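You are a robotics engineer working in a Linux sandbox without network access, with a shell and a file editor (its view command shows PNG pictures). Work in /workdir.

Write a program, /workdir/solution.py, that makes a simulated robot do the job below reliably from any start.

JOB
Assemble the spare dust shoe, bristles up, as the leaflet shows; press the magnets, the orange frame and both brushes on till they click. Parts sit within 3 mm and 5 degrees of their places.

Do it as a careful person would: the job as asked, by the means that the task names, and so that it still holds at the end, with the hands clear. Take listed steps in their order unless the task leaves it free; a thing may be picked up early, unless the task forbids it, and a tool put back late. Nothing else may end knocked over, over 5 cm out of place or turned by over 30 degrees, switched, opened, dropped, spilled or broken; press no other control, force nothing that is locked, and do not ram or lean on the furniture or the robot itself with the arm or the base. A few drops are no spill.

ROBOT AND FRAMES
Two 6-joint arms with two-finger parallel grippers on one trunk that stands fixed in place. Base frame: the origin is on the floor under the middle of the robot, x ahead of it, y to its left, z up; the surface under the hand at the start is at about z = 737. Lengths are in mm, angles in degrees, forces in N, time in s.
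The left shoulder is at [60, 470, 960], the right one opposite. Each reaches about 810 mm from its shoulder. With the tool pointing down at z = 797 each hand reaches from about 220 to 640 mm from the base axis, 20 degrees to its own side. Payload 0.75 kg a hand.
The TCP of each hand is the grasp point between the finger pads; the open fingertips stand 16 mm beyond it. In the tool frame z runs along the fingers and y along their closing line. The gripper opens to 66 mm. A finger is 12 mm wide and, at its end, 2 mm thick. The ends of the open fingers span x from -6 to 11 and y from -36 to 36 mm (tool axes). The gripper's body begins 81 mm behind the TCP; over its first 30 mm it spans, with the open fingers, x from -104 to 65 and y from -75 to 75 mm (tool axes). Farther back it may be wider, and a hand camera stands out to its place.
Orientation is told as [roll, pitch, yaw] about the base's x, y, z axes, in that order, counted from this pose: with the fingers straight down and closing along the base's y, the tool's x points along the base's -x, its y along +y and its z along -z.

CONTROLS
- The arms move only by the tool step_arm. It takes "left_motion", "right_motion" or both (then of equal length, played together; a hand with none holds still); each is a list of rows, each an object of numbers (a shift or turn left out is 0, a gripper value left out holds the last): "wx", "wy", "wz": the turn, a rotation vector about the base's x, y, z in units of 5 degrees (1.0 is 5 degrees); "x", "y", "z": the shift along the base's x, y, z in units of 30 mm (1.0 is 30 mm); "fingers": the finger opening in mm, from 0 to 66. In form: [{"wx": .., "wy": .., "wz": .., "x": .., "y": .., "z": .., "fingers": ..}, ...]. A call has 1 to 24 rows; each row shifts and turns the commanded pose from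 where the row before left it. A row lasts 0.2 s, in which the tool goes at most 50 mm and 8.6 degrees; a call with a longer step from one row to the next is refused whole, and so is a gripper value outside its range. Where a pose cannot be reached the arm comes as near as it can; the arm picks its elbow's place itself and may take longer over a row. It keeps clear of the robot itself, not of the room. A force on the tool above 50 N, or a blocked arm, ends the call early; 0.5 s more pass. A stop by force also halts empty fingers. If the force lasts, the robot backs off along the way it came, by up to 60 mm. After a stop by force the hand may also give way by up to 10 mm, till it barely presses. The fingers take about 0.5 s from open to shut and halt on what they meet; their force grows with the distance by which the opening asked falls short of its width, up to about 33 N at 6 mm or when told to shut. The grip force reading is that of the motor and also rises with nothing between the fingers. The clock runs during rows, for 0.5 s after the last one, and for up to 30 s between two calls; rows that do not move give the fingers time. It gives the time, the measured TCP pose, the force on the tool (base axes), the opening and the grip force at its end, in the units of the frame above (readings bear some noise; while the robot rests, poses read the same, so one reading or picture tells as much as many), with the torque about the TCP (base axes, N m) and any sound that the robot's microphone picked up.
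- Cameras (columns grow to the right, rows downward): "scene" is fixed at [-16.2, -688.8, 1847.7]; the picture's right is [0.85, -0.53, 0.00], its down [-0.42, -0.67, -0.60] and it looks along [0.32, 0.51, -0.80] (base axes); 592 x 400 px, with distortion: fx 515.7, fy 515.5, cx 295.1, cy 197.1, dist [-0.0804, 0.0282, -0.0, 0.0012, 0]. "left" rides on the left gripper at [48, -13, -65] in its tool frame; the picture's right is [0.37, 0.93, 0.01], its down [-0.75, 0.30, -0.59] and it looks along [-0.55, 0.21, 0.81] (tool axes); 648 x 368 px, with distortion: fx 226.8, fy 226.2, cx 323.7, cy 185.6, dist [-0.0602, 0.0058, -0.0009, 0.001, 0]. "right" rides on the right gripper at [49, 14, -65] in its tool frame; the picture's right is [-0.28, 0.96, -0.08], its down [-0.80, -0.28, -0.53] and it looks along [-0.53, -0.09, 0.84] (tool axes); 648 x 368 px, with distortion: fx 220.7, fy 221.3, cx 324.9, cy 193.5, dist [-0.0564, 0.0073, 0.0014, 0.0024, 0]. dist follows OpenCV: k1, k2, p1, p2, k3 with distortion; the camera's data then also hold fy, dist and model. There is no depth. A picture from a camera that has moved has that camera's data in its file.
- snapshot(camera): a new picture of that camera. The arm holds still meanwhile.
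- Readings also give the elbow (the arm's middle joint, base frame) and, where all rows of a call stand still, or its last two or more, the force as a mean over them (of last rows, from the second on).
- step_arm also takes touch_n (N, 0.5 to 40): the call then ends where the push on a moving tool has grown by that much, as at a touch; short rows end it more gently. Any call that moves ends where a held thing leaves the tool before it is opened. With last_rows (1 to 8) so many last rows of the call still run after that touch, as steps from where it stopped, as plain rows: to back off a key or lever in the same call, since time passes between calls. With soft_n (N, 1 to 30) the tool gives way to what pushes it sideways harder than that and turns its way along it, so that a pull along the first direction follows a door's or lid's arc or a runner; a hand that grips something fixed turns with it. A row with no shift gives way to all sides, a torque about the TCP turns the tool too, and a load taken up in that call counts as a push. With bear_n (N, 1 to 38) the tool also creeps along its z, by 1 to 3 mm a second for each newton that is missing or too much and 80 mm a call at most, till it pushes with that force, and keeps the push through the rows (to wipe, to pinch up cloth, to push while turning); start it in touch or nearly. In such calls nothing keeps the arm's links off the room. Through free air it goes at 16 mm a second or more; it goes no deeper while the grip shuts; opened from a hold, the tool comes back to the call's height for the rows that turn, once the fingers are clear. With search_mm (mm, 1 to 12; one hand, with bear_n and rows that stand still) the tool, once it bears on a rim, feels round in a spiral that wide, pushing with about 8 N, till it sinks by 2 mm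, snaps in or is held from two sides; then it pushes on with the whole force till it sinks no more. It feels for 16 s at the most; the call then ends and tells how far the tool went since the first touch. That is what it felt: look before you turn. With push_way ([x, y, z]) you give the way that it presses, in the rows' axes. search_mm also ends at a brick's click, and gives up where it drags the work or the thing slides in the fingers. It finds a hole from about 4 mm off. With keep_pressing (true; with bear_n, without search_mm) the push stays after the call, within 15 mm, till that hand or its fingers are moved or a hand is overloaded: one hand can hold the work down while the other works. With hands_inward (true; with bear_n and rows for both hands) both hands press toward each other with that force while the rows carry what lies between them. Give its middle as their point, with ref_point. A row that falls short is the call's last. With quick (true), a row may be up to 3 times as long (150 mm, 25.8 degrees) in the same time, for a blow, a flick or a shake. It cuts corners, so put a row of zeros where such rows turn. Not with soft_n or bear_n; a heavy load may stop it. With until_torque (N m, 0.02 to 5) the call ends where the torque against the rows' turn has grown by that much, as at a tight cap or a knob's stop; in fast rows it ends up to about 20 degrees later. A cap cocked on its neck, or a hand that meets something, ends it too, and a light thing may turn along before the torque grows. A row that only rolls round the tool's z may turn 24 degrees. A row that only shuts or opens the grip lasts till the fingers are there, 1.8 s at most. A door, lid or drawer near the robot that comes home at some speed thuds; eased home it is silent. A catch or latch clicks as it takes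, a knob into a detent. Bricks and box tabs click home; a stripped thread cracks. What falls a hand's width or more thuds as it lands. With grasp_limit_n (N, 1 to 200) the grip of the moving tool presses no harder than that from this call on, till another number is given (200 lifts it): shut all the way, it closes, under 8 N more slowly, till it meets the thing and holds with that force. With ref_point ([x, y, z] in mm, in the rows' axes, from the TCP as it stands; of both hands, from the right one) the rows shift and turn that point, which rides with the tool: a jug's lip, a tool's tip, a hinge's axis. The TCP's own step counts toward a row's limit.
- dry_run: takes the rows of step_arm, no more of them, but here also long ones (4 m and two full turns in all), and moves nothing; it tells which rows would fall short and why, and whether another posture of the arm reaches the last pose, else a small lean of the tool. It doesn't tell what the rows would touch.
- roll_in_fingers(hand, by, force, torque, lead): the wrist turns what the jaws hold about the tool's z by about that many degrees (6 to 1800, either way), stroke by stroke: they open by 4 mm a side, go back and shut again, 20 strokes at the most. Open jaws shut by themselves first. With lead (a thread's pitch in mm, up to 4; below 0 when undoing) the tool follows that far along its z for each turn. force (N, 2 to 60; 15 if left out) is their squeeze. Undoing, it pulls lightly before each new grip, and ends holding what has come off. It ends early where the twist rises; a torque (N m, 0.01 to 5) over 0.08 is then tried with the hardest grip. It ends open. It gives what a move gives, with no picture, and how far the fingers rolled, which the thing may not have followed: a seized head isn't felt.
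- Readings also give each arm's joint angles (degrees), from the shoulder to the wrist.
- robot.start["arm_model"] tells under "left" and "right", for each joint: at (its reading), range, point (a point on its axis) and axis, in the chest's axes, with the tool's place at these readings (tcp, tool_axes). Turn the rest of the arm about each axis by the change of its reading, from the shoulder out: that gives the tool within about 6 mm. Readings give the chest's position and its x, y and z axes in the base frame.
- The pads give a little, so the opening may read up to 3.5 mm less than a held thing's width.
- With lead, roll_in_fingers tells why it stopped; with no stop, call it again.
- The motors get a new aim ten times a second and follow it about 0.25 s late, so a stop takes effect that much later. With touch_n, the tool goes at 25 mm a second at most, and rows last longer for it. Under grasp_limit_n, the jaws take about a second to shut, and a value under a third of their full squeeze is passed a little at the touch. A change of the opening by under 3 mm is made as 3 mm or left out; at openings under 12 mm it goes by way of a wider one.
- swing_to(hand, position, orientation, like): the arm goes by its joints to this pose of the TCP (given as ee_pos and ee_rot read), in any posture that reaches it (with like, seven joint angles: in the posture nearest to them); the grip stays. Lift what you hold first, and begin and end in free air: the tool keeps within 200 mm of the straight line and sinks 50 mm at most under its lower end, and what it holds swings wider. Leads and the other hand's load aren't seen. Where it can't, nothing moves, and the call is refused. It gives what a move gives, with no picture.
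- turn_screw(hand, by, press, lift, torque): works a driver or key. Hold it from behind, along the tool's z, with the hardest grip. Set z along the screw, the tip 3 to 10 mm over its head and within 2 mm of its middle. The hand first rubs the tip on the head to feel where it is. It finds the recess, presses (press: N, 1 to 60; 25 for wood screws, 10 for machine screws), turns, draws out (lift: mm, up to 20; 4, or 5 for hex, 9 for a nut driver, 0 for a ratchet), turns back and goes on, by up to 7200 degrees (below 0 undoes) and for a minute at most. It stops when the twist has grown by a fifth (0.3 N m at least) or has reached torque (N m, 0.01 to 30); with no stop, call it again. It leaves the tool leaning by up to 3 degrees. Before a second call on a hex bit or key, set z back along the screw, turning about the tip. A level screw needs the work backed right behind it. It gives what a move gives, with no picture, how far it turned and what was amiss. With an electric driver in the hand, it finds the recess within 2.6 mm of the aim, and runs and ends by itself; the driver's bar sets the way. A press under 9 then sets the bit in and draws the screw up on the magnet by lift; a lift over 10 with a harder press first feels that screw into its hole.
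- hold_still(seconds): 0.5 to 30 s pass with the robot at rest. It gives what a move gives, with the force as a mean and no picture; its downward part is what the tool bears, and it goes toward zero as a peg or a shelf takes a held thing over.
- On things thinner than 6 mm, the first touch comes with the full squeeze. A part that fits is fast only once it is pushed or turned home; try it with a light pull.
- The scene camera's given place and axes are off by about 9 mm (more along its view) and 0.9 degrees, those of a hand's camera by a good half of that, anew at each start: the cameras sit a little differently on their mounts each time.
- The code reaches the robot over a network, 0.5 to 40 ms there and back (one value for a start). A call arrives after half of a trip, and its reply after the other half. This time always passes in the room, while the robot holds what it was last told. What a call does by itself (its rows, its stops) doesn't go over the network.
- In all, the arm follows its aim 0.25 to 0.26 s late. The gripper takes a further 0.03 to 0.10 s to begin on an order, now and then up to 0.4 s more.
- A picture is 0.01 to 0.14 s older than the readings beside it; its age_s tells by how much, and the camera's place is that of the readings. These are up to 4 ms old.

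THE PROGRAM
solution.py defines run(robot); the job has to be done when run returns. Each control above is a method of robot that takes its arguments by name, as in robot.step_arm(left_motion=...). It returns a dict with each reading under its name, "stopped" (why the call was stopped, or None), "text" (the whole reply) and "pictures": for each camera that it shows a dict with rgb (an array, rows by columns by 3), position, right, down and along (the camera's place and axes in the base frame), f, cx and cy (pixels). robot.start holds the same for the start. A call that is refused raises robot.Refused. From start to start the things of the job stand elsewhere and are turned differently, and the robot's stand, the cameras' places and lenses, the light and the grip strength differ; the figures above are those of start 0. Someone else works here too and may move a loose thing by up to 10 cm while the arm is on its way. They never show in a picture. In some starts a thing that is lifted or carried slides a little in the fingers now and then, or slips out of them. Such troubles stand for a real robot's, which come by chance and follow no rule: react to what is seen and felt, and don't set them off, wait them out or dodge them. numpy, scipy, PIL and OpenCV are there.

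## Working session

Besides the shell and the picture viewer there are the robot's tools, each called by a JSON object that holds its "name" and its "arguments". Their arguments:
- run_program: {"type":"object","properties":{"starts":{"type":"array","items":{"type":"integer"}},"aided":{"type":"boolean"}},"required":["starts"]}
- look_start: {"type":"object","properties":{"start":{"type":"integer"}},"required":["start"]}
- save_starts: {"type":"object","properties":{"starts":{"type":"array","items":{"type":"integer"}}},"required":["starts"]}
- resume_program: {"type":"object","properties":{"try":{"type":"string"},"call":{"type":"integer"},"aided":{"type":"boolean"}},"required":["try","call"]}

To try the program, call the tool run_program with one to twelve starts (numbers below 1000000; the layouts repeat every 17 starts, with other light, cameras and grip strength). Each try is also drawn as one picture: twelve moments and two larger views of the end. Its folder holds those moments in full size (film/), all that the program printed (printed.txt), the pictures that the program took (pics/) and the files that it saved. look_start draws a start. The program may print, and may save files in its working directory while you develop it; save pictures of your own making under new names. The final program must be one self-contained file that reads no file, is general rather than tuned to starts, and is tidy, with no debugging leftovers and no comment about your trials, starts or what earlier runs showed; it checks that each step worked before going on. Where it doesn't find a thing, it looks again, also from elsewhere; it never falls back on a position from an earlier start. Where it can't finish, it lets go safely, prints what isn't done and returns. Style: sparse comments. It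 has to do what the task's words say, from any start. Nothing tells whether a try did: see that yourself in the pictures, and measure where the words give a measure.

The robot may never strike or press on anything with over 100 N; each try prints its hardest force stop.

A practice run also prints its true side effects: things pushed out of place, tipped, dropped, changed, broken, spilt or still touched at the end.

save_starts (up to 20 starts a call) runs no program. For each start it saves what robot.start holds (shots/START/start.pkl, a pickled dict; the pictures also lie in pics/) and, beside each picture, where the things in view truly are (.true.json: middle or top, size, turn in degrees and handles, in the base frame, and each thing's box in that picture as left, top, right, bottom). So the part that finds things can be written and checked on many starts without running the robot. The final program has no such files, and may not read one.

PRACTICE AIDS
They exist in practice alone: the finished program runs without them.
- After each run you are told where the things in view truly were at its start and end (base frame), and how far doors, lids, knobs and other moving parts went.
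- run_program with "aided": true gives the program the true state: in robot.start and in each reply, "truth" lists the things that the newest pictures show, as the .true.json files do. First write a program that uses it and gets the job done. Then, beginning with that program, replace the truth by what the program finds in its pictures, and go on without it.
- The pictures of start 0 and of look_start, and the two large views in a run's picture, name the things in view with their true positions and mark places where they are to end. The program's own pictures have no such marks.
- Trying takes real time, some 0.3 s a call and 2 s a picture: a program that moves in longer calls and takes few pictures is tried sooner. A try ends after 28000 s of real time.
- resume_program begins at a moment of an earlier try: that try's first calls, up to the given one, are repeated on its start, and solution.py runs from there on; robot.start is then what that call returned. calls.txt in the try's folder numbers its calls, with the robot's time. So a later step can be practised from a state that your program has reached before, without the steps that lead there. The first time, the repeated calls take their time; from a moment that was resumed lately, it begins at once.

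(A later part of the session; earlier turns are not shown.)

```bash
cd /workdir && cat src/3_*.py src/4_*.py
```

```text
# ---------------------------------------------------------------- shapes
# Drawing sizes; the kit's scale is measured. Body, frame and brushes share one frame of
# reference: its origin lies under the spindle bore and x points to the hose bore.

WIDE_END, NARROW_END, SPAN, PEG = 52.0, 43.0, 88.0, 7.0
FLANK = np.arccos((WIDE_END - NARROW_END) / SPAN)
SOCKETS = np.array([[46.0, 28.0], [46.0, -28.0]])


def circle(x, y, radius, count, outward=1):
    angle = (np.arange(count) + 0.5) * 2 * np.pi / count
    normals = np.c_[np.cos(angle), np.sin(angle)]
    return normals * radius + [x, y], normals * outward


def oval(inset, outward=1, density=1):
    along = np.linspace(0, 1, 24 * density)[1:-1]
    wide, narrow = np.linspace(FLANK, 2 * np.pi - FLANK, 42 * density), np.linspace(-FLANK, FLANK, 34 * density)
    angle = np.r_[wide, 0 * along - FLANK, narrow, 0 * along + FLANK]
    share = np.r_[0 * wide, along, 0 * narrow + 1, along[::-1]]
    normals = np.c_[np.cos(angle), np.sin(angle)]
    radius = WIDE_END + (NARROW_END - WIDE_END) * share - inset
    return normals * radius[:, None] + np.c_[SPAN * share, 0 * share], normals * outward


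def oval_distance(x, y):
    y = np.abs(y)
    along = x * np.sin(FLANK) - y * np.cos(FLANK)
    return np.where(along < 0, np.hypot(x, y) - WIDE_END,
                    np.where(along > SPAN * np.sin(FLANK), np.hypot(x - SPAN, y) - NARROW_END,
                             y * np.sin(FLANK) + x * np.cos(FLANK) - WIDE_END))


def socket_distance(x, y):
    return np.hypot(x - SOCKETS[0, 0], np.abs(y) - SOCKETS[0, 1])


def between(value, low, high):
    return np.maximum(low - value, value - high)


def joined(*pieces):
    return tuple(np.concatenate(column) for column in zip(*pieces))


def chosen(piece, keep):
    return tuple(column[keep] for column in piece)


def rim(curve, z):
    """A level edge: its points, tangents and outward directions."""
    points, normals = curve
    zero = np.zeros(len(points))
    return np.c_[points, zero + z], np.c_[-normals[:, 1], normals[:, 0], zero], np.c_[normals, zero]


def facing(curve, eye):
    """How squarely the wall under each point faces the eye, from -1 to 1."""
    sight = eye - np.c_[curve[0], np.zeros(len(curve[0]))]
    return (sight[:, :2] * curve[1]).sum(1) / norm(sight)


def silhouette(curve, eye, low, high):
    return rim(curve, np.where(facing(curve, eye) > 0, low, high))


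def upright_edge(point, outward, heights):
    ones = np.ones((len(heights), 1))
    return np.c_[ones * point, heights], ones * UP, ones * np.r_[outward, 0]


def wall_grips(x, radius, angles, z, width):
    """Grips across a round wall: x, y, the fingertips' height, the closing direction and the width."""
    return [(x + radius * np.cos(a), radius * np.sin(a), z, a, width) for a in np.array(angles) * DEG]


def flank_grips(places, inset, z, width):
    return [(x, side * (WIDE_END - inset - x * np.cos(FLANK)) / np.sin(FLANK), z, side * FLANK, width)
            for x in places for side in (1, -1)]


def whiteness(rgb):
    return rgb[..., :2].min(-1)


def orangeness(rgb):
    return 0.7 * (rgb[..., 0] - rgb[..., 2])


def darkness(rgb):
    return -rgb.max(-1)


def greyness(rgb):
    return 300 * (rgb[..., 0] - rgb[..., 2]) / (rgb[..., 0] + rgb[..., 2] + 40).clip(1)


class Body:
    height = 16.0
    middle = np.array([39.5, 0.0, 16.0])
    tone, colour, shows_at, symmetry = staticmethod(whiteness), 'white', [16], 1
    curve = joined(oval(0), circle(0, 0, 29, 40, -1), circle(SPAN, 0, 22, 32, -1),
                   *(circle(x, y, 6.4, 12, -1) for x, y in SOCKETS))
    grips = ([(48.5, 0, 5.5, 0, 40)] + wall_grips(0, 40.5, range(75, 300, 15), 5.5, 23)
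             + wall_grips(SPAN, 31.5, range(-90, 105, 15), 5.5, 23))

    def distance(self, x, y, z):
        bores = np.maximum(29 - np.hypot(x, y), 22 - np.hypot(x - SPAN, y))
        return np.maximum(np.maximum(oval_distance(x, y), bores), between(z, 0, self.height))

    def outline(self, eye):
        return rim(self.curve, self.height)


class Frame:
    height, band = 10.0, 20.0
    middle = np.array([39.5, 0.0, 4.0])
    tone, colour, shows_at, symmetry = staticmethod(orangeness), 'orange', [5], 1
    grips = (flank_grips([46.5], 14.6, 1.5, 29) + wall_grips(SPAN, 33, range(-90, 105, 30), 1.5, 20)
             + wall_grips(0, 42, range(90, 285, 30), 1.5, 20))
    fitting_grips, entry, clicks, give = grips[:2], 9.0, True, 0.0
    presses = [[(x, 0, 10, np.pi / 2, 72)] for x in (44, 38, 50)]

    def __init__(self):
        inner = oval(self.band, -1)
        eyes = joined(*(circle(x, y, 9.7, 16) for x, y in SOCKETS))
        self.curve = joined(oval(0), chosen(inner, socket_distance(*inner[0].T) > 12),
                            chosen(eyes, oval_distance(*eyes[0].T) < -self.band - 2),
                            *(circle(x, y, 6.4, 10, -1) for x, y in SOCKETS))

    def distance(self, x, y, z):
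        eye = socket_distance(x, y)
        plan = np.maximum(np.minimum(between(oval_distance(x, y), -self.band, 0), eye - 9.7), 6.4 - eye)
        return np.maximum(plan, between(z, 0, self.height))

    def outline(self, eye):
        side = facing(self.curve, eye)
        broad = side * self.height / norm(eye - self.middle) > 0.02
        return joined(rim(chosen(self.curve, (side < 0.03) | broad), self.height), rim(chosen(self.curve, broad), 0))


class Brush:
    height, band, strip = 45.0, 10.0, 8.0
    tone, colour, shows_at, symmetry = staticmethod(darkness), 'dark', [3, 34], 1
    entry, clicks, give = PEG, True, 21.0

    def __init__(self, end, opens):
        self.end, self.opens = end, opens
        self.middle = np.array([end - 45.0 * opens, 0.0, 4.0])
        self.holes = np.array([[end - 15.0 * opens, y, 0.0] for y in (43, -43)])
        walls = joined(oval(0, 1, 2), oval(self.band, -1, 2))
        outer = (WIDE_END - end * np.cos(FLANK)) / np.sin(FLANK)
        across = outer - self.band * np.array([0.25, 0.5, 0.75])
        ends = np.c_[np.full(6, end), np.r_[across, -across]], np.tile([opens, 0.0], (6, 1))
        self.curve = joined(chosen(walls, (end - walls[0][:, 0]) * opens > 1.5), ends)
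        self.corners = [(np.array([end, side * y]), np.array([0.0, side * out]))
                        for side in (1, -1) for y, out in ((outer, 1), (outer - self.band, -1))]
        x, radius, apex = (0, WIDE_END, 180) if opens > 0 else (SPAN, NARROW_END, 0)
        self.grips = (wall_grips(x, radius - self.band / 2, np.arange(-90, 91, 15) + apex, 1.5, self.band)
                      + flank_grips([end - 25 * opens], self.band / 2, 1.5, self.band))
        self.fitting_grips = self.grips[2:11]
        # The open fingers wedge between the two walls, near the brush's centre of mass.
        self.presses = [[(x, 0, self.height, np.pi / 2, opening)] for x, opening in
                        (((-7, 68), (-14, 62), (0, 70)) if opens > 0 else ((82, 54), (62, 58), (92, 50)))]

    def distance(self, x, y, z):
        thinner = np.where(z > self.strip, 1.0, 0.0)
        plan = np.maximum(between(oval_distance(x, y), -self.band, 0), (x - self.end) * self.opens) + thinner
        return np.maximum(plan, between(z, 0, self.height))

    def outline(self, eye):
        edges = [rim(chosen(self.curve, facing(self.curve, eye) > 0), 0)]
        if norm(eye - self.middle) < 122:
            edges.append(rim(chosen(self.curve, facing(self.curve, eye) > 0.2), self.strip))
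        for corner, side in self.corners:
            sight = eye[:2] - corner
            if sight[0] * self.opens * (sight @ side) < 0:
                edges.append(upright_edge(corner, side + [self.opens, 0], np.linspace(1.5, self.strip - 1, 4)))
        return joined(*edges)


class Collar:
    height, radius, bore = 22.0, 28.5, 25.0
    middle = np.array([0.0, 0.0, 11.0])
    tone, colour, shows_at, symmetry = staticmethod(darkness), 'dark', [3, 16], np.inf
    curve = joined(circle(0, 0, radius, 40), circle(0, 0, bore, 32, -1))
    grips = wall_grips(0, 0, range(0, 180, 15), 13.5, 57)
    fitting_grips, entry, clicks, give = grips, 12.0, False, 0.0
    presses = [[(x, y, z, a + np.pi / 2, 0) for x, y, z, a, _ in wall_grips(0, 26.7, range(0, 360, 30), 22, 0)]]

    def distance(self, x, y, z):
        return np.maximum(between(np.hypot(x, y), self.bore, self.radius), between(z, 0, self.height))

    def outline(self, eye):
        glossy = (facing(self.curve, eye) > 0) & (norm(self.curve[0]) > self.bore + 1)
        return silhouette(chosen(self.curve, ~glossy), eye, 0, self.height)


class Grille:
    height, radius, deck, knob = 21.0, 21.5, 6.0, 6.0
    middle = np.array([0.0, 0.0, 6.0])
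    tone, colour, shows_at, symmetry = staticmethod(greyness), 'metal', [7], np.inf
    curve = circle(0, 0, radius, 40)
    grips = wall_grips(0, 0, range(0, 180, 15), 10, 12)
    fitting_grips, entry, clicks, give = grips, 6.0, False, 0.0
    presses = [wall_grips(0, 0, range(0, 180, 30), height, 0)]

    def distance(self, x, y, z):
        r = np.hypot(x, y)
        return np.minimum(np.maximum(r - self.radius, between(z, 0, self.deck)),
                          np.maximum(r - self.knob, between(z, 0, self.height)))

    def outline(self, eye):
        return rim(self.curve, self.deck)


class Magnet:
    """Upright. Its side mirrors the table, so only the top shows."""
    height, radius, bevel = 15.0, 6.0, 1.0
    middle = np.array([0.0, 0.0, 15.0])
    colour, shows_at, symmetry = 'metal', [12], np.inf
    curve = circle(0, 0, radius - bevel / 2, 24)
    grips = wall_grips(0, 0, range(0, 180, 15), 7.5, 12)
    fitting_grips, entry, clicks, give = grips, 6.0, True, 0.0
    presses = [wall_grips(0, 0, range(0, 180, 30), height, 0)] * 3

    def distance(self, x, y, z):
        return np.maximum(np.hypot(x, y) - self.radius, between(z, 0, self.height))

    def outline(self, eye):
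        return rim(self.curve, self.height)


class LyingMagnet:
    """Along x. Only the band that mirrors the room above shows against the table."""
    height, radius, half = 12.0, 6.0, 7.5
    middle = np.array([0.0, 0.0, 6.0])
    colour, shows_at, symmetry = 'metal', [12], 2
    grips = wall_grips(0, 0, (90, 78, 102, 66, 114), 1.5, 12) + wall_grips(0, 0, (0, -16, 16), 1.5, 15)

    def distance(self, x, y, z):
        return np.maximum(np.hypot(y, z - self.radius) - self.radius, np.abs(x) - self.half)

    def outline(self, eye):
        middle, end = np.arctan2(eye[1], eye[2] - self.radius) / 2, self.half - 0.6
        run = np.linspace(-0.8, 0.8, 7)
        x = np.r_[run, run, np.ones(5), -np.ones(5)] * end
        angle = middle + np.r_[np.ones(7), -np.ones(7), run[1:-1], run[1:-1]] * 47 * DEG
        around = np.c_[0 * x, np.cos(angle), -np.sin(angle)]
        along, sides = np.tile([1.0, 0, 0], (24, 1)), (np.arange(24) < 14)[:, None]
        return (np.c_[x, self.radius * np.sin(angle), self.radius * (1 + np.cos(angle))],
                np.where(sides, along, around),
                np.where(sides, around * np.sign(angle - middle)[:, None], along * np.sign(x)[:, None]))


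class Fingers:
    """The two fingers in the tool frame."""
    middle = TIP
    tone = staticmethod(lambda rgb: -60 * np.log(rgb.max(-1).clip(0) + 40))

    def __init__(self, opening):
        self.half = opening / 2

    def section(self, back):
        """The x and y spans of one finger at a distance behind its tip."""
        return (-1.34 - 0.357 * back, 8.39 + 0.203 * back,
                self.half + 0.098 * back, self.half + 2.09 + 0.4305 * back)

    def distance(self, x, y, z):
        back = TIP[2] - z
        x0, x1, y0, y1 = self.section(back)
        knuckle = np.clip(back - 48, 0, 14) * 0.8
        return np.maximum(np.maximum(between(x, x0, x1 + knuckle), between(np.abs(y), y0, y1)), between(back, 0, 80))

    def outline(self, eye):
        edges = []
        for side in (1, -1):
            for i, j, length, outward in ((1, 3, 36, 1), (0, 2, 55, -1)):
                back = np.linspace(1.5, length, 16)
                spans = self.section(back)
                points = np.c_[spans[i], side * spans[j], TIP[2] - back]
                edges.append((points, np.gradient(points, axis=0), np.tile([outward, side * outward, 0], (16, 1))))
            tip = np.c_[np.linspace(1, 6, 4), np.full(4, side * self.half), np.full(4, TIP[2])]
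            edges.append((tip, np.tile([1.0, 0, 0], (4, 1)), np.tile([0, -side, 0.2], (4, 1))))
        return joined(*edges)


class Part:
    """A shape with a size, a pose (None while unknown or held), a last known pose and a seat on the body."""

    def __init__(self, name, shape, scale=1.0, T=None, seat=ORIGIN):
        self.name, self.shape, self.scale, self.pose, self.last = name, shape, scale, T, T
        self.seat = shift(*np.multiply(seat, scale))

    @property
    def middle(self):
        return self.shape.middle * self.scale

    @property
    def place(self):
        return apply(self.pose, self.middle)

    @property
    def is_magnet(self):
        return isinstance(self.shape, (Magnet, LyingMagnet))

    def at(self, T):
        return Part(self.name, self.shape, self.scale, T)

    def volume(self, step):
        """Points that fill the part, in its own frame."""
        points = np.mgrid[-54:135:step, -54:55:step, 0:47:step].reshape(3, -1)
        return points.T[self.shape.distance(*points) < step / 2] * self.scale

    def core(self):
        """Points well inside the part, in its own frame and in no order."""
        points = self.volume(2.5)
        return RANDOM.permutation(points[self.at(np.eye(4)).distance(points) < -1.2])[:600]

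    def distance(self, points):
        local = (points - self.pose[:3, 3]) @ self.pose[:3, :3] / self.scale
        return self.shape.distance(local[..., 0], local[..., 1], local[..., 2]) * self.scale


# ---------------------------------------------------------------- pictures

CELL = 3.0
GRID = np.stack(np.meshgrid(np.arange(120, 840, CELL), np.arange(-450, 690, CELL), indexing='ij'), -1)
BRASS = 105.0


def ramp(value, low, high):
    return np.clip((value - low) / (high - low), 0, 1)


def disc(radius, cell=CELL):
    size = 2 * int(round(radius / cell)) + 1
    return cv2.getStructuringElement(cv2.MORPH_ELLIPSE, (size, size))


def opened(region, radius):
    return cv2.morphologyEx(np.uint8(region), cv2.MORPH_OPEN, disc(radius))


def closed(region, radius):
    return cv2.morphologyEx(np.uint8(region), cv2.MORPH_CLOSE, disc(radius))


class View:
    """A picture from a hand's camera; its place follows the arm's calibration."""

    def __init__(self, arm, picture):
        self.arm, self.joints, self.opening = arm, arm.joints, arm.opening
        self.rgb = np.asarray(picture['rgb'], np.float32)
        self.size = self.rgb.shape[1::-1]
        self.focal = np.array([picture['f'], picture.get('fy', picture['f'])])
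        self.centre = np.array([picture['cx'], picture['cy']])
        self.lens = np.array(picture.get('dist', np.zeros(5)), float)
        self.widest = max(np.linspace(0, 7, 71), key=lambda r: np.sqrt(r) * self.gain(r))
< truncated lines 360-481 >
...ne]

    def seek(self, pixels, normals, tone, radius):
        """For each outline point, the offset of the best matching edge along its normal, or nan."""
        steps = np.arange(-radius - 2.5, radius + 2.51, 0.25)
        profile = tone(self.sample(pixels[:, None] + normals[:, None] * steps[None, :, None]))
        slope = -4 * gaussian_filter1d(profile, 2.6, axis=1, order=1)
        peaks = (slope >= np.roll(slope, 1, 1)) & (slope > np.roll(slope, -1, 1)) & (np.abs(steps) <= radius)
        merit = np.where(peaks, slope, 0) * np.exp(-0.5 * (steps / radius) ** 2)
        best, row = merit.argmax(1).clip(1, len(steps) - 2), np.arange(len(pixels))
        a, b, c = slope[row, best - 1], slope[row, best], slope[row, best + 1]
        offset = steps[best] + 0.125 * (a - c) / np.minimum(a - 2 * b + c, -1e-6)
        return np.where((merit[row, best] > 0) & (b > 4.5), offset, np.nan)


class Match:
    """A part's pose fitted to the edges in pictures, near a prior pose with the given spread."""
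    whole = True

    def __init__(self, views, part, spread, others=(), point=None, start=None, radii=(7, 4, 2.5, 1.5)):
        point = part.middle if point is None else point
        prior = np.zeros((7, 7))
        prior[:6, :6] = np.diag(1 / np.square(spread)) if np.ndim(spread) == 1 else inv(spread)
        prior[6, 6] = 1 / 0.2 ** 2
        T, bloom = part.pose if start is None else start, 0.0
        self.camera, self.shape = views[0].pose, part.shape
        self.pose, self.share, self.count, self.error, self.information = T, 0.0, 0, 9.0, prior[:6, :6]
        for radius in radii:
            found, expected = [], 0
            for view in views:
                edge = view.edges_of(part.at(T), others)
                if len(edge[0]):
                    pixels, normals = view.across(T, edge)
                    offset = view.seek(pixels, normals, part.shape.tone, radius)
                    expected += len(offset)
                    found.append((view,) + chosen((edge[0], pixels + normals * offset[:, None], normals),
                                                  np.isfinite(offset)))
            if sum(len(item[1]) for item in found) < 6:
                self.share, self.count = 0.0, 0
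                return
            for _ in range(4):
                J, miss = joined(*(self.linearised(T, point, *item) for item in found))
                miss = miss - bloom
                weight = 1 / (1 + (miss / (radius / 4)) ** 2) / max(0.5, radius / 5) ** 2
                H = J.T @ (J * weight[:, None]) + prior
                step = np.linalg.solve(H, J.T @ (miss * weight) - prior @ np.r_[gap(part.pose, T, point), bloom])
                T, bloom = twisted(T, step[:6], point), bloom + step[6]
            self.pose, self.information = T, inv(inv(H)[:6, :6])
            self.count = int((np.abs(miss) < 0.8).sum())
            self.share, self.error = self.count / expected, float(np.median(np.abs(miss)))

    @property
    def sure(self):
        return self.count > 12 and self.share > (0.7 if self.shape.symmetry == 1 and self.count < 25 else 0.55)

    @staticmethod
    def linearised(T, point, view, points, targets, normals):
        world = apply(T, points)
        pixels = view.project(world)
        slope = ((view.project(world + 0.01 * np.eye(3)[:, None]) - pixels) * normals).sum(-1).T / 0.01
        return (np.c_[slope, np.cross(world - apply(T, point), slope), np.ones(len(world))],
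                ((targets - pixels) * normals).sum(1))


class Blob:
    """A magnet's form and pose, from the patch that it makes against the table."""
    step = 0.5

    def __init__(self, view, part, others, off):
        self.shape, self.pose, self.share, self.whole = part.shape, part.pose, 0.0, True
        sight = part.place - view.eye
        axes, steps = np.linalg.svd([sight])[2][1:], np.arange(-off - 14, off + 14, self.step)
        rays = sight + np.stack(np.meshgrid(steps, steps), -1) @ axes
        for patch, free in self.patches(view, part, rays, others):
            ray = rays[patch].mean(0)
            if norm(ray - sight) > off + 5:
                continue
            for shape, yaw in [(Magnet(), 0)] + [(LyingMagnet(), yaw) for yaw in range(-90, 90, 3)]:
                T = part.pose @ turn('z', yaw * DEG)
                edge = apply(T, shape.outline(apply(inv(T), view.eye))[0] * part.scale) - view.eye
                offset = ray * edge[:, 2].mean() / ray[2] - edge.mean(0)
                plane = (edge + offset) @ axes.T * (sight @ sight) / ((edge + offset) @ sight)[:, None]
                hull = cv2.convexHull(np.int32(16 * (plane - steps[0]) / self.step))
                model = cv2.blur(cv2.fillConvexPoly(np.zeros(patch.shape), hull, 1, shift=4), (3, 3))
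                share = (model * patch).sum() / ((model * model + patch - model * patch) * (0.3 + 0.7 * free)).sum()
                share -= 0.05 * (type(shape) is not type(part.shape))
                if share > self.share:
                    self.shape, self.pose, self.share = shape, shift(*offset) @ T, share
                    self.whole = cv2.dilate(np.uint8(patch), disc(1, 1))[~free].sum() * self.step < 5

    @property
    def sure(self):
        return self.share > 0.66

    def patches(self, view, part, rays, others):
        """The small grey patches among these rays, each with the rays that nothing else stands in."""
        pixels = view.project(view.eye + rays)
        ground = view.eye + rays * np.clip((part.pose[2, 3] - view.eye[2]) / rays[..., 2:], 1, 2)
        free = view.inside(pixels) & (view.sample(pixels, view.open_pixels) > 0.9)
        free[free] = ~view.hidden(ground[free], [other for other in others if other.distance(part.place) < 70], 1.5)
        if free.mean() < 0.2:
            return
        warm = greyness(cv2.GaussianBlur(view.sample(pixels), (0, 0), 0.9))
        warm -= np.percentile(warm[free], 40)
        thing = (warm > 17).astype(np.uint8)
        free &= cv2.dilate(cv2.erode(thing, disc(10, self.step)), disc(11.5, self.step)) == 0
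        count, labels = cv2.connectedComponents(thing * free)
        for patch in (labels == label for label in range(1, count)):
            patch &= warm > 0.5 * np.percentile(warm[patch], 80).clip(0, BRASS)
            if 25 < patch.sum() * self.step ** 2 < 240 and np.percentile(warm[patch], 30) < BRASS:
                yield patch, free


def contrast(view, part, poses, others=(), reach=1.5):
    """How well the part's outline, as seen at its present pose, meets edges at each of these poses."""
    edge = view.edges_of(part, others)
    if len(edge[0]) < 6:
        return np.zeros(len(poses))
    edge = chosen(edge, slice(None, None, len(edge[0]) // 70 + 1))
    pixels, normals = view.across(poses, edge)
    step = part.shape.tone(view.sample(pixels - reach * normals)) - part.shape.tone(view.sample(pixels + reach * normals))
    return (np.tanh(step / 30) * view.inside(pixels)).mean(1)


def likeness(views, part, poses):
    """For each pose, the share of the part's bulk in whose place its colour shows."""
    world = apply(poses, part.core()[:90])
    votes, weights = 0.5, 1.0
    for view in views:
        pixels = view.project(world)
        weight = view.sample(pixels, view.open_pixels) * view.inside(pixels) * 300 / norm(part.place - view.eye)
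        votes += (view.sample(pixels, np.float32(view.colours[part.shape.colour])) * weight).sum(1)
        weights += weight.sum(1)
    return votes / weights


def drift(before, after, brush):
    """A held brush's pose in the fingers, followed by its bristles from one view to the next, or None."""
    def relief(view):
        tone = cv2.GaussianBlur(np.log(view.rgb[..., 1].clip(0, 100) + 10), (0, 0), 0.8)
        return np.uint8(128 + 127 * np.tanh(2 * (tone - cv2.GaussianBlur(tone, (0, 0), 10))))

    def flow(a, b, pixels):
        return cv2.calcOpticalFlowPyrLK(relief(a), relief(b), pixels, None, winSize=(21, 21), maxLevel=3)

    def motion(x):
        return twisted(np.eye(4), x * [2, 0.5, 2, 2 * DEG, 6 * DEG, 1.2 * DEG], TIP - 5 * UP)

    def misses(x):
        return before.project(apply(before.tool @ motion(x) @ inv(before.tool), points[good])) - targets[good]

    pixels, rays = before.rays(8)
    samples = before.eye + rays[:, None] * np.arange(12, 130)[:, None]
    hits = brush.at(before.tool @ brush.pose).distance(samples) < 0
    points = samples[np.arange(len(rays)), hits.argmax(1)]
    points, pixels = chosen((points, pixels.reshape(-1, 2)), hits.any(1) & ~before.behind(before.fingers, points, 3))
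    if len(points) < 40:
        return None
    targets, found, _ = flow(before, after, pixels)
    good = (found.ravel() > 0) & (norm(flow(after, before, targets)[0] - pixels) < 1)
    x = np.zeros(6)
    for scale in (8, 1.5):
        x = least_squares(lambda x: np.append(misses(x), np.tile(x, 12)), x, loss='cauchy', f_scale=scale).x
    return motion(x) @ brush.pose if (norm(misses(x)) < 2).sum() > 0.12 * len(points) else None


def along_spokes(view, grille):
    """The grille's pose, turned so that its x axis runs along one of the eight spokes."""
    angle = np.tile(np.arange(96) * np.pi / 48, 3)
    ring = np.c_[np.cos(angle), np.sin(angle)] * np.repeat([12, 14, 16], 96)[:, None]
    points = apply(grille.pose, np.c_[ring, np.full(len(ring), Grille.deck)] * grille.scale)
    pixels = view.project(points)
    shown = view.inside(pixels) & ~view.behind(view.fingers, points) & ~view.hidden(points + UP, [grille])
    if shown.sum() < 60:
        return grille.pose
    tone = greyness(view.sample(pixels[None]))[0, shown]
    return grille.pose @ turn('z', np.angle((tone - tone.mean()) @ np.exp(8j * angle[shown])) / 8)


def spread(level, height, tilt, yaw):
    return np.array([level, level, height, tilt * DEG, tilt * DEG, yaw * DEG])


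def vagueness(view, part, doubt, others=()):
    """How many mm a part may still be off after a match in this view."""
    edge = view.edges_of(part, others)
    J = Match.linearised(part.pose, Frame.middle, view, edge[0], *view.across(part.pose, edge))[0][:, :6]
    return np.sqrt(inv(np.diag(doubt ** -2) + J.T @ J / 8).diagonal() @ [1, 1, 0, 0, 0, NARROW_END ** 2])


def find_mount(views):
    """Moves the camera to where the fingers' outline shows it to sit; returns how sure that is."""
    view = copy(views[0])
    view.rgb = np.sqrt(np.mean([other.rgb ** 2 for other in views], 0))
    view.pose, view.eye = view.arm.mount, view.arm.mount[:3, 3]
    fingers = view.fingers.at(np.eye(4))
    steps = np.arange(-18, 18.1, 2.0)
    poses = shift(*np.array(list(itertools.product(steps, steps[1:-1], steps))).T)
    best = np.argsort(-contrast(view, fingers, poses, reach=2.5))[:6]
    match = max((Match([view], fingers, spread(6, 6, 0.4, 0.4), point=view.eye, start=poses[i]) for i in best),
                key=lambda match: match.count - 20 * match.error)
    view.arm.mount = inv(match.pose) @ view.pose
    return match


def candidates(views, part, level, count=3, allowed=1.0):
    """The likeliest poses of a part on the table, by its colour inside and the table's around it."""
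    shape = part.shape

    def merged(colour, heights):
        plans = [view.plan(view.colours[colour], level + z * part.scale) for view in views for z in heights]
        return ((sum(a * w for a, w in plans) + 0.008) / (sum(w for _, w in plans) + 0.02)).astype(np.float32)

    inside = merged(shape.colour, shape.shows_at)
    outside = merged('table', shape.shows_at if part.is_magnet else [0])
    if isinstance(shape, Frame):
        outside = np.maximum(outside, 0.9 - 1.25 * inside)
    half = 33 if shape.symmetry == 1 else 14
    x, y = np.mgrid[-half:half + 1, -half:half + 1] * CELL / part.scale
    yaws = np.arange(0, max(2 * np.pi / shape.symmetry, 0.01), (10 if shape.symmetry == 1 else 45) * DEG)
    scores = []
    for yaw in yaws:
        distance = shape.distance(x * np.cos(yaw) + y * np.sin(yaw) + shape.middle[0],
                                  y * np.cos(yaw) - x * np.sin(yaw), np.full(x.shape, 4.0))
        core, halo = ramp(distance, 1.5, -1.5), ramp(np.abs(distance - 8), 5, 3)
        scores.append(cv2.filter2D(inside, -1, core / core.sum()) * cv2.filter2D(outside, -1, halo / halo.sum()))
    best, which = np.max(scores, 0) * allowed, np.argmax(scores, 0)
    for _ in range(count):
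        cell = np.unravel_index(best.argmax(), best.shape)
        if best[cell] > 0.12:
            yield best[cell], flat(*GRID[cell], level, yaws[which[cell]]) @ shift(-part.middle[0], 0, 0)
        best[norm(GRID - GRID[cell]) < 20] = 0


def sighting(view, part, level):
    """The body or the frame in one picture, while the camera's place is still uncertain."""
    matches = []
    for _, T in candidates([view], part, level, 2):
        for yaw in (0, np.pi):
            guess = part.at(twisted(T, np.r_[0, 0, 0, 0, 0, yaw], part.middle))
            matches.append(Match([view], guess, spread(20, 20, 5, 15), radii=(10, 10, 7, 7, 4, 4, 2.5, 1.5)))
    return max((match for match in matches if match.share > 0.75 and match.count > 90),
               key=lambda match: match.count, default=None)


def calibrate(mounts, sightings, level):
    """Fits both arms' errors, the table's level and the kit's scale to the sightings that agree."""
    names = sorted({part.name for _, part, _ in sightings})
    latest = {part.name: match.pose for _, part, match in sightings}
    x = np.r_[level, 0.97, np.zeros(30), np.ravel([np.r_[latest[n][:2, 3], yaw_of(latest[n])] for n in names])]
    floor = np.diag(np.square(spread(0.35, 0.35, 0.12, 0.12)))
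    used = [(view, part, inv(match.camera) @ match.pose, np.linalg.cholesky(inv(inv(match.information) + floor)).T)
            for view, part, match in sightings]

    def misses(x):
        rows, priors = [], [[(x[0] - level) / 20, (x[1] - 0.97) / 0.05]]
        for (arm, (mount, root)), values in zip(mounts.items(), x[2:32].reshape(2, 15)):
            arm.offsets, arm.shoulder = values[:6] * DEG, arm.told_shoulder + values[6:9]
            arm.mount = twisted(mount, np.linalg.solve(root, values[9:]), ORIGIN)
            priors.append(values / np.r_[0.8, 0.25, 0.5, 2.5, 2, 3, 5, 4, 1.2, np.full(6, 0.7)])
        for view, part, seen, root in used:
            camera = view.arm.pose_at(view.joints) @ view.arm.mount
            px, py, yaw = x[32:].reshape(-1, 3)[names.index(part.name)]
            measured = camera @ pose(seen[:3, :3], seen[:3, 3] * x[1] / part.scale)
            rows.append(root @ gap(flat(px, py, x[0], yaw), measured, part.shape.middle * x[1]))
        return np.array(rows), np.concatenate(priors)

    while True:
        x = least_squares(lambda x: np.append(*misses(x)), x, loss='soft_l1', f_scale=2, x_scale='jac', max_nfev=40).x
        errors = norm(misses(x)[0])
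        if errors.max() < 7 or len(used) < 5:
            return x[0], x[1], [(view, part) for view, part, _, _ in used]
        used.pop(errors.argmax())
```

```bash
cd /workdir && sed -n 35,160p src/4_*.py; cat src/5_*.py
```

```text
        self.widest = max(np.linspace(0, 7, 71), key=lambda r: np.sqrt(r) * self.gain(r))
        self.locate()
        self.load = [arm.load.at(self.tool @ arm.load.pose)] if arm.load else []

    def locate(self):
        self.tool = self.arm.pose_at(self.joints)
        self.pose = self.tool @ self.arm.mount
        self.eye = self.pose[:3, 3]
        self.fingers = Part('fingers', Fingers(self.opening), T=self.tool)

    def gain(self, r):
        k1, k2, _, _, k3 = self.lens
        return 1 + r * (k1 + r * (k2 + r * k3))

    def project(self, points):
        local = (points - self.eye) @ self.pose[:3, :3]
        depth = np.maximum(local[..., 2], 1)
        x, y = local[..., 0] / depth, local[..., 1] / depth
        r = np.minimum(x * x + y * y, self.widest)
        gain, near, (p1, p2) = self.gain(r), r < self.widest, self.lens[2:4]
        return np.stack([x * gain + near * (2 * p1 * x * y + p2 * (r + 2 * x * x)),
                         y * gain + near * (p1 * (r + 2 * y * y) + 2 * p2 * x * y)], -1) * self.focal + self.centre

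    def inside(self, pixels, border=3):
        return ((pixels > border) & (pixels < np.array(self.size) - 1 - border)).all(-1)

    def sample(self, pixels, image=None):
        return cv2.remap(self.rgb if image is None else image, pixels.astype(np.float32), None, cv2.INTER_LINEAR,
                         borderMode=cv2.BORDER_REPLICATE)

    def hidden(self, points, things, margin=0.0):
        sight = self.eye - points
        length = norm(sight)[:, None]
        steps = np.minimum(np.r_[0.8, 1.6:60:1.8, 62:110:4], length)
        samples = points[:, None] + sight[:, None] * (steps / length)[..., None]
        covered = np.zeros(len(points), bool)
        for thing in things:
            covered |= thing.distance(samples).min(1) < margin
        return covered

    def behind(self, thing, points, margin=1.0, depth=135):
        sight = points - self.eye
        length = norm(sight)[:, None]
        samples = self.eye + sight[:, None] * (np.minimum(np.linspace(12, depth, 62), length) / length)[..., None]
        return thing.distance(samples).min(1) < margin

    def rays(self, step):
        """A grid of pixels and the directions in which they look."""
        pixels = np.float32(np.dstack(np.meshgrid(*(np.arange(1.5, size, step) for size in self.size))))
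        K = np.array([[self.focal[0], 0, self.centre[0]], [0, self.focal[1], self.centre[1]], [0, 0, 1]])
        plain = cv2.undistortPoints(pixels.reshape(-1, 1, 2), K, self.lens).reshape(-1, 2)
        rays = np.c_[plain, np.ones(len(plain))] @ self.pose[:3, :3].T
        return pixels, rays / norm(rays)[:, None]

    @cached_property
    def open_pixels(self):
        """1 where the fingers and their load leave the view free."""
        pixels, rays = self.rays(4)
        free = ~self.behind(self.fingers, self.eye + 250 * rays, 1.5)
        for load in self.load:
            free &= ~self.behind(load, self.eye + 250 * rays, 5, 250)
        return cv2.resize(free.reshape(pixels.shape[:2]).astype(np.float32), self.size)

    @cached_property
    def colours(self):
        """For each kind of surface, how much each pixel looks like it, judged against the table."""
        rgb = cv2.GaussianBlur(self.rgb, (0, 0), 0.7)
        warm = greyness(rgb) - self.arm.table_tone
        bare = (np.abs(warm) < 12) & (rgb[..., 2] > 45) & (self.open_pixels > 0.9)
        red, green, blue = np.moveaxis(rgb / (np.median(rgb[bare], 0) if bare.sum() > 500 else 110), -1, 0)
        other, dim = np.maximum(ramp(warm, 14, 28), ramp(red, 1.55, 1.8)), ramp(blue, 0.62, 0.42)
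        orange = ramp(warm, 80, 120) * ramp(red, 1.15, 1.45)
        return {'table': (1 - other) * (1 - dim), 'thing': ramp(warm, 14, 28), 'orange': orange, 'dark': dim * (1 - orange),
                'white': other * ramp(np.minimum(green, blue + 0.2), 1.0, 1.25),
                'metal': other * ramp(warm, 130, 100) * ramp(green, 0.25, 0.4)}

    def without(self, parts):
        """This view with what these parts cover left out."""
        view = copy(self)
        view.colours, view.open_pixels = self.colours, self.open_pixels.copy()
        for part in parts:
            pixels = self.project(apply(part.pose, part.volume(3)))
            mask = np.ones(self.rgb.shape[:2], np.uint8)
            mask[tuple(np.rint(pixels[self.inside(pixels, 0)]).astype(int).T[::-1])] = 0
            view.open_pixels *= cv2.erode(mask, disc(2 + 4 * self.focal[0] / norm(part.place - self.eye), 1))
        return view

    def shows(self, point):
        pixel = self.project(point)
        return self.inside(pixel) and self.open_pixels[int(pixel[1]), int(pixel[0])] > 0.5

    def plan(self, image, z):
        """An image laid on the map's grid at the level z, and how much each cell of it counts."""
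        points = np.dstack([GRID, np.full(GRID.shape[:2], z)])
        pixels = self.project(points)
        sharp = (self.eye[2] - z) / norm(points - self.eye) ** 3 * 1e5
        return self.sample(pixels, image.astype(np.float32)), self.sample(pixels, self.open_pixels) * self.inside(pixels) * sharp

    def table_in(self, part):
        """The share of a part's bulk in whose place the table shows."""
        pixels = self.project(apply(part.pose[None], part.core()))
        return np.mean(self.sample(pixels, np.float32(self.colours['table'] * self.open_pixels)) * self.inside(pixels))

    def edges_of(self, part, others=()):
        """The part's visible outline, as points, tangents and outward directions in its own frame."""
        points, tangents, outward = part.shape.outline(apply(inv(part.pose), self.eye) / part.scale)
        edge = points * part.scale, tangents, outward
        edge = chosen(edge, self.inside(self.project(apply(part.pose, edge[0]))))
        if isinstance(part.shape, Fingers) or not len(edge[0]):
            return edge
        world = apply(part.pose, edge[0])
        near = [other for other in [*others, *self.load]
                if other.name != part.name and norm(other.place - part.place) < 260]
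        return chosen(edge, ~(self.hidden(world, [part], -0.15) | self.hidden(world, near, 0.5)
                              | self.behind(self.fingers, world)))

    def across(self, T, edge):
        """Pixels of an outline and its outward normals in the picture."""
        pixels = self.project(apply(T, edge[0]))
        along = self.project(apply(T, edge[0] + 0.05 * edge[1])) - pixels
        normals = along[..., ::-1] * [1, -1] / (norm(along)[..., None] + 1e-12)
        out = self.project(apply(T, edge[0] + 0.05 * edge[2])) - pixels
        return pixels, normals * np.sign((out * normals).sum(-1))[..., None]

    def seek(self, pixels, normals, tone, radius):
        """For each outline point, the offset of the best matching edge along its normal, or nan."""
# ---------------------------------------------------------------- the bench

HOVER, CARRY, ROOM, SHADOW = 75.0, 28.0, 14.0, 27.0
PLATFORM_EDGE, PLATFORM_TOP = 212.0, 838.0


def box(x0, x1, y, z0, z1):
    """Points on the skin of a box that lies evenly about y = 0."""
    axes = [np.linspace(a, b, int((b - a) / 22) + 2) for a, b in ((x0, x1), (-y, y), (z0, z1))]
    return np.array([p for p in itertools.product(*axes) if p[0] in (x0, x1) or abs(p[1]) == y or p[2] == z1])


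HAND_SKIN = np.vstack([box(-30, 30, 75, -105, -65), box(-104, -40, 22, -135, -93), box(40, 66, 30, -85, -55),
                       box(-38, 38, 38, -225, -150)[::2]])


def finger_edges(opening):
    back = np.array([0, 6, 14, 26, 42, 62.0])
    x0, x1, y0, y1 = Fingers(opening).section(back)
    return np.vstack([np.c_[x, side * y, TIP[2] - back] for x in (x0, x1) for y in (y0, y1) for side in (1, -1)])


def on_map(chart, points):
    cells = np.rint((points[..., :2] - GRID[0, 0]) / CELL).astype(int)
    return chart[cells[..., 0].clip(0, chart.shape[0] - 1), cells[..., 1].clip(0, chart.shape[1] - 1)]


class Bench:
    """The table, the kit on it and whatever else stands there."""

    def __init__(self, level, scale):
        self.level, self.scale = level, scale
        self.body = Part('body', Body(), scale)
        self.frame = Part('frame', Frame(), scale, seat=(0, 0, 16))
        self.brushes = [Part('wide brush', Brush(45, 1), scale, seat=(0, 0, 26)),
                        Part('narrow brush', Brush(47, -1), scale, seat=(0, 0, 26))]
        self.inserts = [Part('collar', Collar(), scale, seat=(0, 0, 4)),
                        Part('grille', Grille(), scale, seat=(SPAN, 0, 10))]
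        self.magnets = [Part(name, LyingMagnet(), scale, seat=(*socket, 10))
                        for name, socket in zip(('first magnet', 'second magnet'), SOCKETS)]
        self.parts = [self.body, self.frame, *self.brushes, *self.inserts, *self.magnets]
        self.shoe = [self.body]
        self.fixed = np.zeros(GRID.shape[:2], np.float32)
        self.bare = np.ones(GRID.shape[:2], np.uint8)

    def others(self, part):
        return [other for other in self.parts if other is not part and other.pose is not None]

    def company(self, part, T):
        """What may hide a part that lies at this pose."""
        if part not in self.shoe:
            return self.others(part)
        return ([member.at(T @ inv(part.seat) @ member.seat) for member in self.shoe]
                + [other.at(other.last) for other in self.loose() if other.last is not None])

    @property
    def anchor(self):
        """The part by which the shoe is best seen."""
        return self.landmarks()[0]

    def landmarks(self):
        return [part for part in (self.frame, self.body, *self.brushes) if part in self.shoe]

    def loose(self):
        return [part for part in self.parts if part not in self.shoe]

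    def askew(self, part):
        """Whether a loose part rests on something other than the table."""
        return part.pose[2, 3] > self.level + 2 or tilt_of(part.pose) > 2 * DEG

    def levelled(self, part, T):
        return flat(*T[:2, 3], self.level + part.seat[2, 3] * (part in self.shoe), yaw_of(T))

    def place(self, part, T):
        """Sets a part's pose; the parts of the shoe go together."""
        for member in self.shoe if part in self.shoe else [part]:
            member.pose = None
            if T is not None:
                member.pose = member.last = T @ inv(part.seat) @ member.seat

    def join(self, part):
        self.shoe.append(part)
        self.place(self.body, self.body.last)

    def footprint(self, part):
        """The distance of each cell of the map from a part."""
        return part.distance(np.dstack([GRID, np.full(GRID.shape[:2], part.pose[2, 3] + 4)]))

    def chart(self, views):
        """Maps the free table, and the height of all that is no part, from where the table shows."""
        views = [view.without(self.others(None)) for view in views]

        def shows(z, benefit=-0.03):
            plans = [view.plan(view.colours['table'] - 0.35, self.level + z) for view in views]
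            return (sum(vote * np.sqrt(weight) for vote, weight in plans) + benefit > 0).astype(np.uint8)

        nearest = np.min([self.footprint(part) for part in self.others(None)], 0)
        bare = opened(shows(0, 0.06 * (nearest < 50) - 0.03) | (nearest < 8), 6)
        patches = cv2.findContours(closed(opened(bare, 9), 45), cv2.RETR_EXTERNAL, cv2.CHAIN_APPROX_SIMPLE)[0]
        table = cv2.fillConvexPoly(np.zeros_like(bare), cv2.convexHull(max(patches, key=cv2.contourArea)), 1)
        self.bare = cv2.medianBlur(bare | (nearest < SHADOW), 3) * table
        height = np.full(table.shape, 290.0)
        for z in (90, 70, 56, 44, 34, 26, 18):
            height[shows(z) > 0] = z
        # What hides much of the table, as a leaflet does, leans back from its foot.
        taken = (self.bare == 0) & (np.cumsum(cv2.erode(table, disc(15)), 0) > 0)
        taken &= table + opened(taken, 45) > 0
        depth = GRID[..., 0] - np.maximum.accumulate(GRID[..., 0] * ~taken)
        self.fixed = (np.minimum(height, 30 + 2.2 * depth) * taken).astype(np.float32)
        self.fixed[GRID[..., 0] < PLATFORM_EDGE] = PLATFORM_TOP - self.level

    def guesses(self, views, part, region=True):
        """Where a part may lie in these views, best first, each with a mark from 0 to 1."""
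        others, found = self.others(part), []
        rivals = [other for other in others if part.shape.colour in ('metal', other.shape.colour)]
        allowed = closed(self.bare, 30) * region
        for other in rivals:
            allowed = allowed * (self.footprint(other) > 3)
        if part.is_magnet:
            allowed = allowed * (room_in(opened(self.fixed > 0, 15) == 0) > 10)
        clear = [view.without(others) for view in views] if part.is_magnet else views
        for score, T in candidates(clear, part, self.levelled(part, np.eye(4))[2, 3], 6 + 14 * part.is_magnet, allowed):
            guess = part.at(T)
            if part.is_magnet:
                near = np.argsort([norm(view.eye - guess.place) + 999 * (not view.shows(guess.place)) for view in clear])
                match = max((Blob(views[k], guess, others, 6) for k in near[:3]), key=lambda blob: blob.share)
            else:
                match = Match(views, guess, spread(5, 0.5, 0.1, 10), self.company(part, T), radii=(5, 4, 2.5, 2.5, 1.5))
            points = apply(match.pose, part.volume(4))
            if all((other.distance(points) < 0).mean() < 0.15 for other in rivals):
                found.append((score * max(match.share, 0.6 * (part in self.shoe[1:])), self.levelled(part, match.pose)))
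        return sorted(found, key=lambda guess: -guess[0])

    def match(self, view, part, T, off):
        """The best match for a part shifted and turned a little from a pose, at the same level."""
        part, others = part.at(T), self.company(part, T)
        if part.is_magnet:
            return Blob(view, part, others, off)
        steps = np.linspace(-off, off, 2 * int(off / 1.2) + 1)
        yaws = np.linspace(-off, off, 5) if part.shape.symmetry == 1 else [0]
        starts = []
        for yaw in yaws:
            turned = twisted(T, np.r_[0, 0, 0, 0, 0, yaw * DEG], part.middle)
            poses = shift(*np.array(list(itertools.product(steps, steps))).T, 0) @ turned
            scores = contrast(view, part.at(turned), poses, others, reach=2.0)
            starts.append((scores.max(), poses[scores.argmax()]))
        doubt = spread(off / 2, 0.02, 0.01, max(yaws[-1] / 2, 0.01))
        return max((Match([view], part, doubt, others, start=start, radii=(4, 2.5, 1.5))
                    for start in (T, max(starts, key=lambda item: item[0])[1])), key=lambda match: match.share)

    def resting(self, part, near):
        """Poses round about a place, in each of which a part rests on whatever stands there."""
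        steps, yaws = np.arange(-40, 41, 4.0), np.arange(0, max(2 * np.pi / part.shape.symmetry, 0.01), 10 * DEG)
        x, y, yaw = np.array(list(itertools.product(steps + near[0], steps + near[1], yaws))).T
        turned = turn('z', yaw) @ shift(-part.middle[0], 0, 0)
        sole = part.volume(3)
        sole = apply(turned, RANDOM.permutation(sole[sole[:, 2] < 1])[:70])
        ground = on_map(self.skyline([part], pegs=False), sole + np.c_[x, y, 0 * x][:, None])
        tips = np.array([np.eye(4)] + [pose(rot(tilt * DEG * turn('z', way * DEG)[:3, 0]), ORIGIN)
                                       for tilt in range(5, 36, 6) for way in range(0, 360, 20)])
        heights = np.array([(ground - sole @ tip[2, :3]).max(1) for tip in tips])
        return shift(x, y, heights.min(0)) @ tips[heights.argmin(0)] @ turned

    def fits_in(self, part):
        """Whether a part keeps out of the table and the other parts."""
        points = apply(part.pose, part.core())
        return np.mean(np.min([points[:, 2] - self.level] + [other.distance(points) for other in self.others(None)
                                                             if other.name != part.name], 0) < -2) < 0.02

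    def identify(self, views, part, T):
        """Places a part that lies somewhere near a pose, flat or on what stands there; False if it is not seen."""
        view, guess = views[-1], part.at(T)
        starts = [self.levelled(part, T)] + [T for _, T in self.guesses([view], part, around(guess.place, 35))[:2]]
        if part in self.shoe[1:]:
            match, mark = max(((self.match(view, mark, start @ inv(part.seat) @ mark.seat, 6), mark)
                               for start in starts for mark in self.landmarks()), key=lambda item: item[0].sure * item[0].count)
            self.place(mark, self.levelled(mark, match.pose) if match.sure else None)
            return match.sure
        level = [self.match(view, part, start, 6) for start in starts]
        marks = {match: match.share + 0.1 for match in level if match.sure}
        if not part.is_magnet and (part not in self.shoe or len(self.shoe) == 1):
            marks = {match: mark for match, mark in marks.items() if self.fits_in(part.at(match.pose))}
            if max(marks.values(), default=0) < 0.95:
                poses = self.resting(part, guess.place)
                for start in poses[np.argsort(-likeness(views[-7:], guess, poses))[:16]]:
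                    match = Match([view], part.at(start), spread(3, 2, 3, 5), self.others(part), radii=(7, 4, 4, 2.5, 1.5))
                    if match.sure and self.fits_in(part.at(match.pose)):
                        marks[match] = match.share
                marks = {match: mark + likeness(views[-7:], guess, match.pose[None])[0] for match, mark in marks.items()}
        if marks:
            match = max(marks, key=marks.get)
            part.shape = match.shape
            flat_on_table = norm(gap(self.levelled(part, match.pose), match.pose, part.middle) / spread(9, 3, 3, 9)) < 1
            self.place(part, self.levelled(part, match.pose) if flat_on_table else match.pose)
        return bool(marks)

    def track(self, view, part, off):
        """Updates a part that lies about where it was; False if it is not seen there."""
        match = self.match(view, part, part.pose, off)
        if not match.whole or part.is_magnet and off < 4 and 0.5 < match.share < 0.8:
            return True
        if not match.sure or type(match.shape) is not type(part.shape):
            return False
        self.place(part, twisted(part.pose, gap(part.pose, match.pose, part.middle) * [1, 1, 0, 0, 0, 1], part.middle))
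        if isinstance(part.shape, Grille):
            part.pose = along_spokes(view, part)
        return True

    def follow(self, view, part, off):
        """Tracks a loose part, or the shoe by whichever of its large parts shows; True if it was seen."""
        if part in self.shoe:
            return any(self.track(view, mark, off) for mark in self.landmarks())
        # A dark part's edges can vanish in its own shadow.
        return (self.track(view, part, off)
                or part.shape.colour == 'dark' and likeness([view], part, part.pose[None])[0] > 0.86)

    def on_pegs(self, view, brush):
        """Whether both ends of a fitted brush show where the frame's pegs are."""
        match = max((Match([view], brush, spread(3, 2, 3, 4), self.others(brush), radii=radii)
                     for radii in ((4, 2.5, 1.5), (10, 7, 4, 2.5, 1.5))), key=lambda match: match.share)
        holes = brush.shape.holes * brush.scale
        return match.share > 0.65 and norm((apply(match.pose, holes) - apply(brush.pose, holes))[:, :2]).max() < 3

    def surprise(self, view):
        """What has changed, if the view shows the table in a part's place or a thing on the free table."""
        for part in self.others(None):
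            if part.shape.colour != 'metal' and norm(part.place - view.eye) < 320 and view.table_in(part) > 0.35:
                return f'the {part.name} has moved'
        thing, weight = view.plan(view.colours['thing'], self.level)
        new = (thing > 0.8) & (weight > 0.5) & (cv2.erode(self.bare, disc(12)) > 0)
        cells = np.c_[GRID[new], np.full(new.sum(), self.level + 1)]
        rays = cells[:, None] + (view.eye - cells)[:, None] * np.linspace(0, 1, 50)[:, None]
        new[new] = headroom(cv2.dilate(self.skyline(), disc(21)), rays) > 0
        return 'something stands on the free table' if opened(new, 6).sum() > 50 else None

    def skyline(self, skipped=(), pegs=True):
        """The height of everything but the skipped parts."""
        heights = self.fixed.copy()
        for part in self.parts:
            T = part.last if part in self.shoe else part.pose
            if T is not None and part not in skipped:
                top = T[2, 3] - self.level + (part.shape.height + pegs * PEG * (part is self.frame)) * part.scale
                heights = np.maximum(heights, np.float32(top) * (self.footprint(part.at(T)) < 1.5))
        return heights + np.float32(self.level)

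    def spots(self, part, count, region=True, skipped=()):
        """Poses with room for a part in a region of the table."""
        skipped = [other for other in self.parts if other.name == part.name or other in skipped]
        free = cv2.erode(self.bare, disc(ROOM)) * region * (self.skyline(skipped) < self.level + 1)
        room = room_in(free)
        if room.max() <= ROOM:
            raise Failed(f'no room for the {part.name}')
        points = part.volume(6)
        cells = RANDOM.choice(GRID[room > ROOM], 12000)
        poses = flat(*cells.T, self.level, RANDOM.uniform(-np.pi, np.pi, len(cells))) @ shift(-part.middle[0], 0, 0)
        return poses[on_map(room, apply(poses, points[points[:, 2] < 1][::2])).min(1) > ROOM][:count]

    def detour(self, part, spots):
        """The cost of carrying a part to each spot and on to the body, and of leaving it near an edge."""
        places = apply(spots, part.middle)
        edge = on_map(room_in(self.bare), places)
        return (norm(places - part.place) + norm(places - self.body.last[:3, 3])) / 600 + 0.8 * ramp(edge, 110, 30)


def room_in(region):
    return cv2.distanceTransform(region.astype(np.uint8), cv2.DIST_L2, 5).clip(0, len(GRID)) * CELL


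def around(point, radius):
    return norm(GRID - point[:2]) < radius


def headroom(chart, points):
    return (points[..., 2] - on_map(chart, points)).min(-1)


class Grips:
    """The ways to hold a part, as tool poses in its frame, leaning about the closing line."""

    def __init__(self, bench, part, grips=None, leans=(0, -12, 12, -24, 24, -36, 36), margin=16):
        rows = itertools.product(part.shape.grips if grips is None else grips, (0, np.pi), leans)
        x, y, z, across, width, half_turn, lean = np.array([(*grip, a, b * DEG) for grip, a, b in rows]).T
        self.poses = (flat(x * part.scale, y * part.scale, z * part.scale, across + half_turn - np.pi / 2)
                      @ shift(3 * np.sin(lean), 0, 4.9 * np.abs(np.sin(lean))) @ turn('y', -lean) @ DOWN @ shift(*-TIP))
        self.bench, self.part, self.lean, self.width = bench, part, np.abs(lean), width * part.scale
        self.lever = np.hypot(x - part.shape.middle[0], y)
        self.skew = np.abs(np.sin(2 * across)) * (part.shape.symmetry == 2)
        self.fingers = np.array([finger_edges(min(w + margin, WIDE_OPEN)) for w in self.width])

    @cached_property
    def strain(self):
        """How likely the part is to turn in each grip: by its weight, or because the fingers' shafts meet it."""
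        points = self.part.volume(2)
        clash = np.array([-Fingers(width).distance(*apply(inv(T), points).T).min()
                          for T, width in zip(self.poses, self.width)])
        return 0.025 * self.lever + 2 * self.skew + 0.4 * (clash - 1.5).clip(0) ** 2

    def costs(self, arm, poses, skipped, only=True):
        """How awkward each grip is with the part at each pose; infinite where the hand does not get there."""
        tools = np.asarray(poses)[:, None] @ self.poses
        q = arm.solve(tools)
        fits = in_range(q, 3 * DEG) & in_range(arm.solve(raised(tools, HOVER)), 1 * DEG) & only
        skyline = self.bench.skyline(skipped[:1])
        skin = apply(tools[fits], HAND_SKIN)
        fingers = apply(tools[fits], self.fingers[np.nonzero(fits)[1]])
        clear = ((headroom(cv2.dilate(skyline, disc(15)), skin) > 7)
                 & (headroom(cv2.dilate(self.bench.skyline(skipped), disc(6)), fingers) > 0))
        cost = np.full(fits.shape, np.inf)
        crowded = sum(0.4 * ramp(headroom(cv2.dilate(skyline, disc(room)), skin), 12, 0) for room in (30, 54))
        cost[fits] = np.where(clear, crowded, np.inf)
        return (cost + 0.5 * ramp(q[..., 2], 62 * DEG, 39 * DEG) + 0.5 * ramp(q[..., 4], 35 * DEG, 17 * DEG)
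                + 0.2 * ramp(np.abs(q[..., 5]), 90 * DEG, 170 * DEG) + 0.3 * np.abs(q[..., 3]))
```

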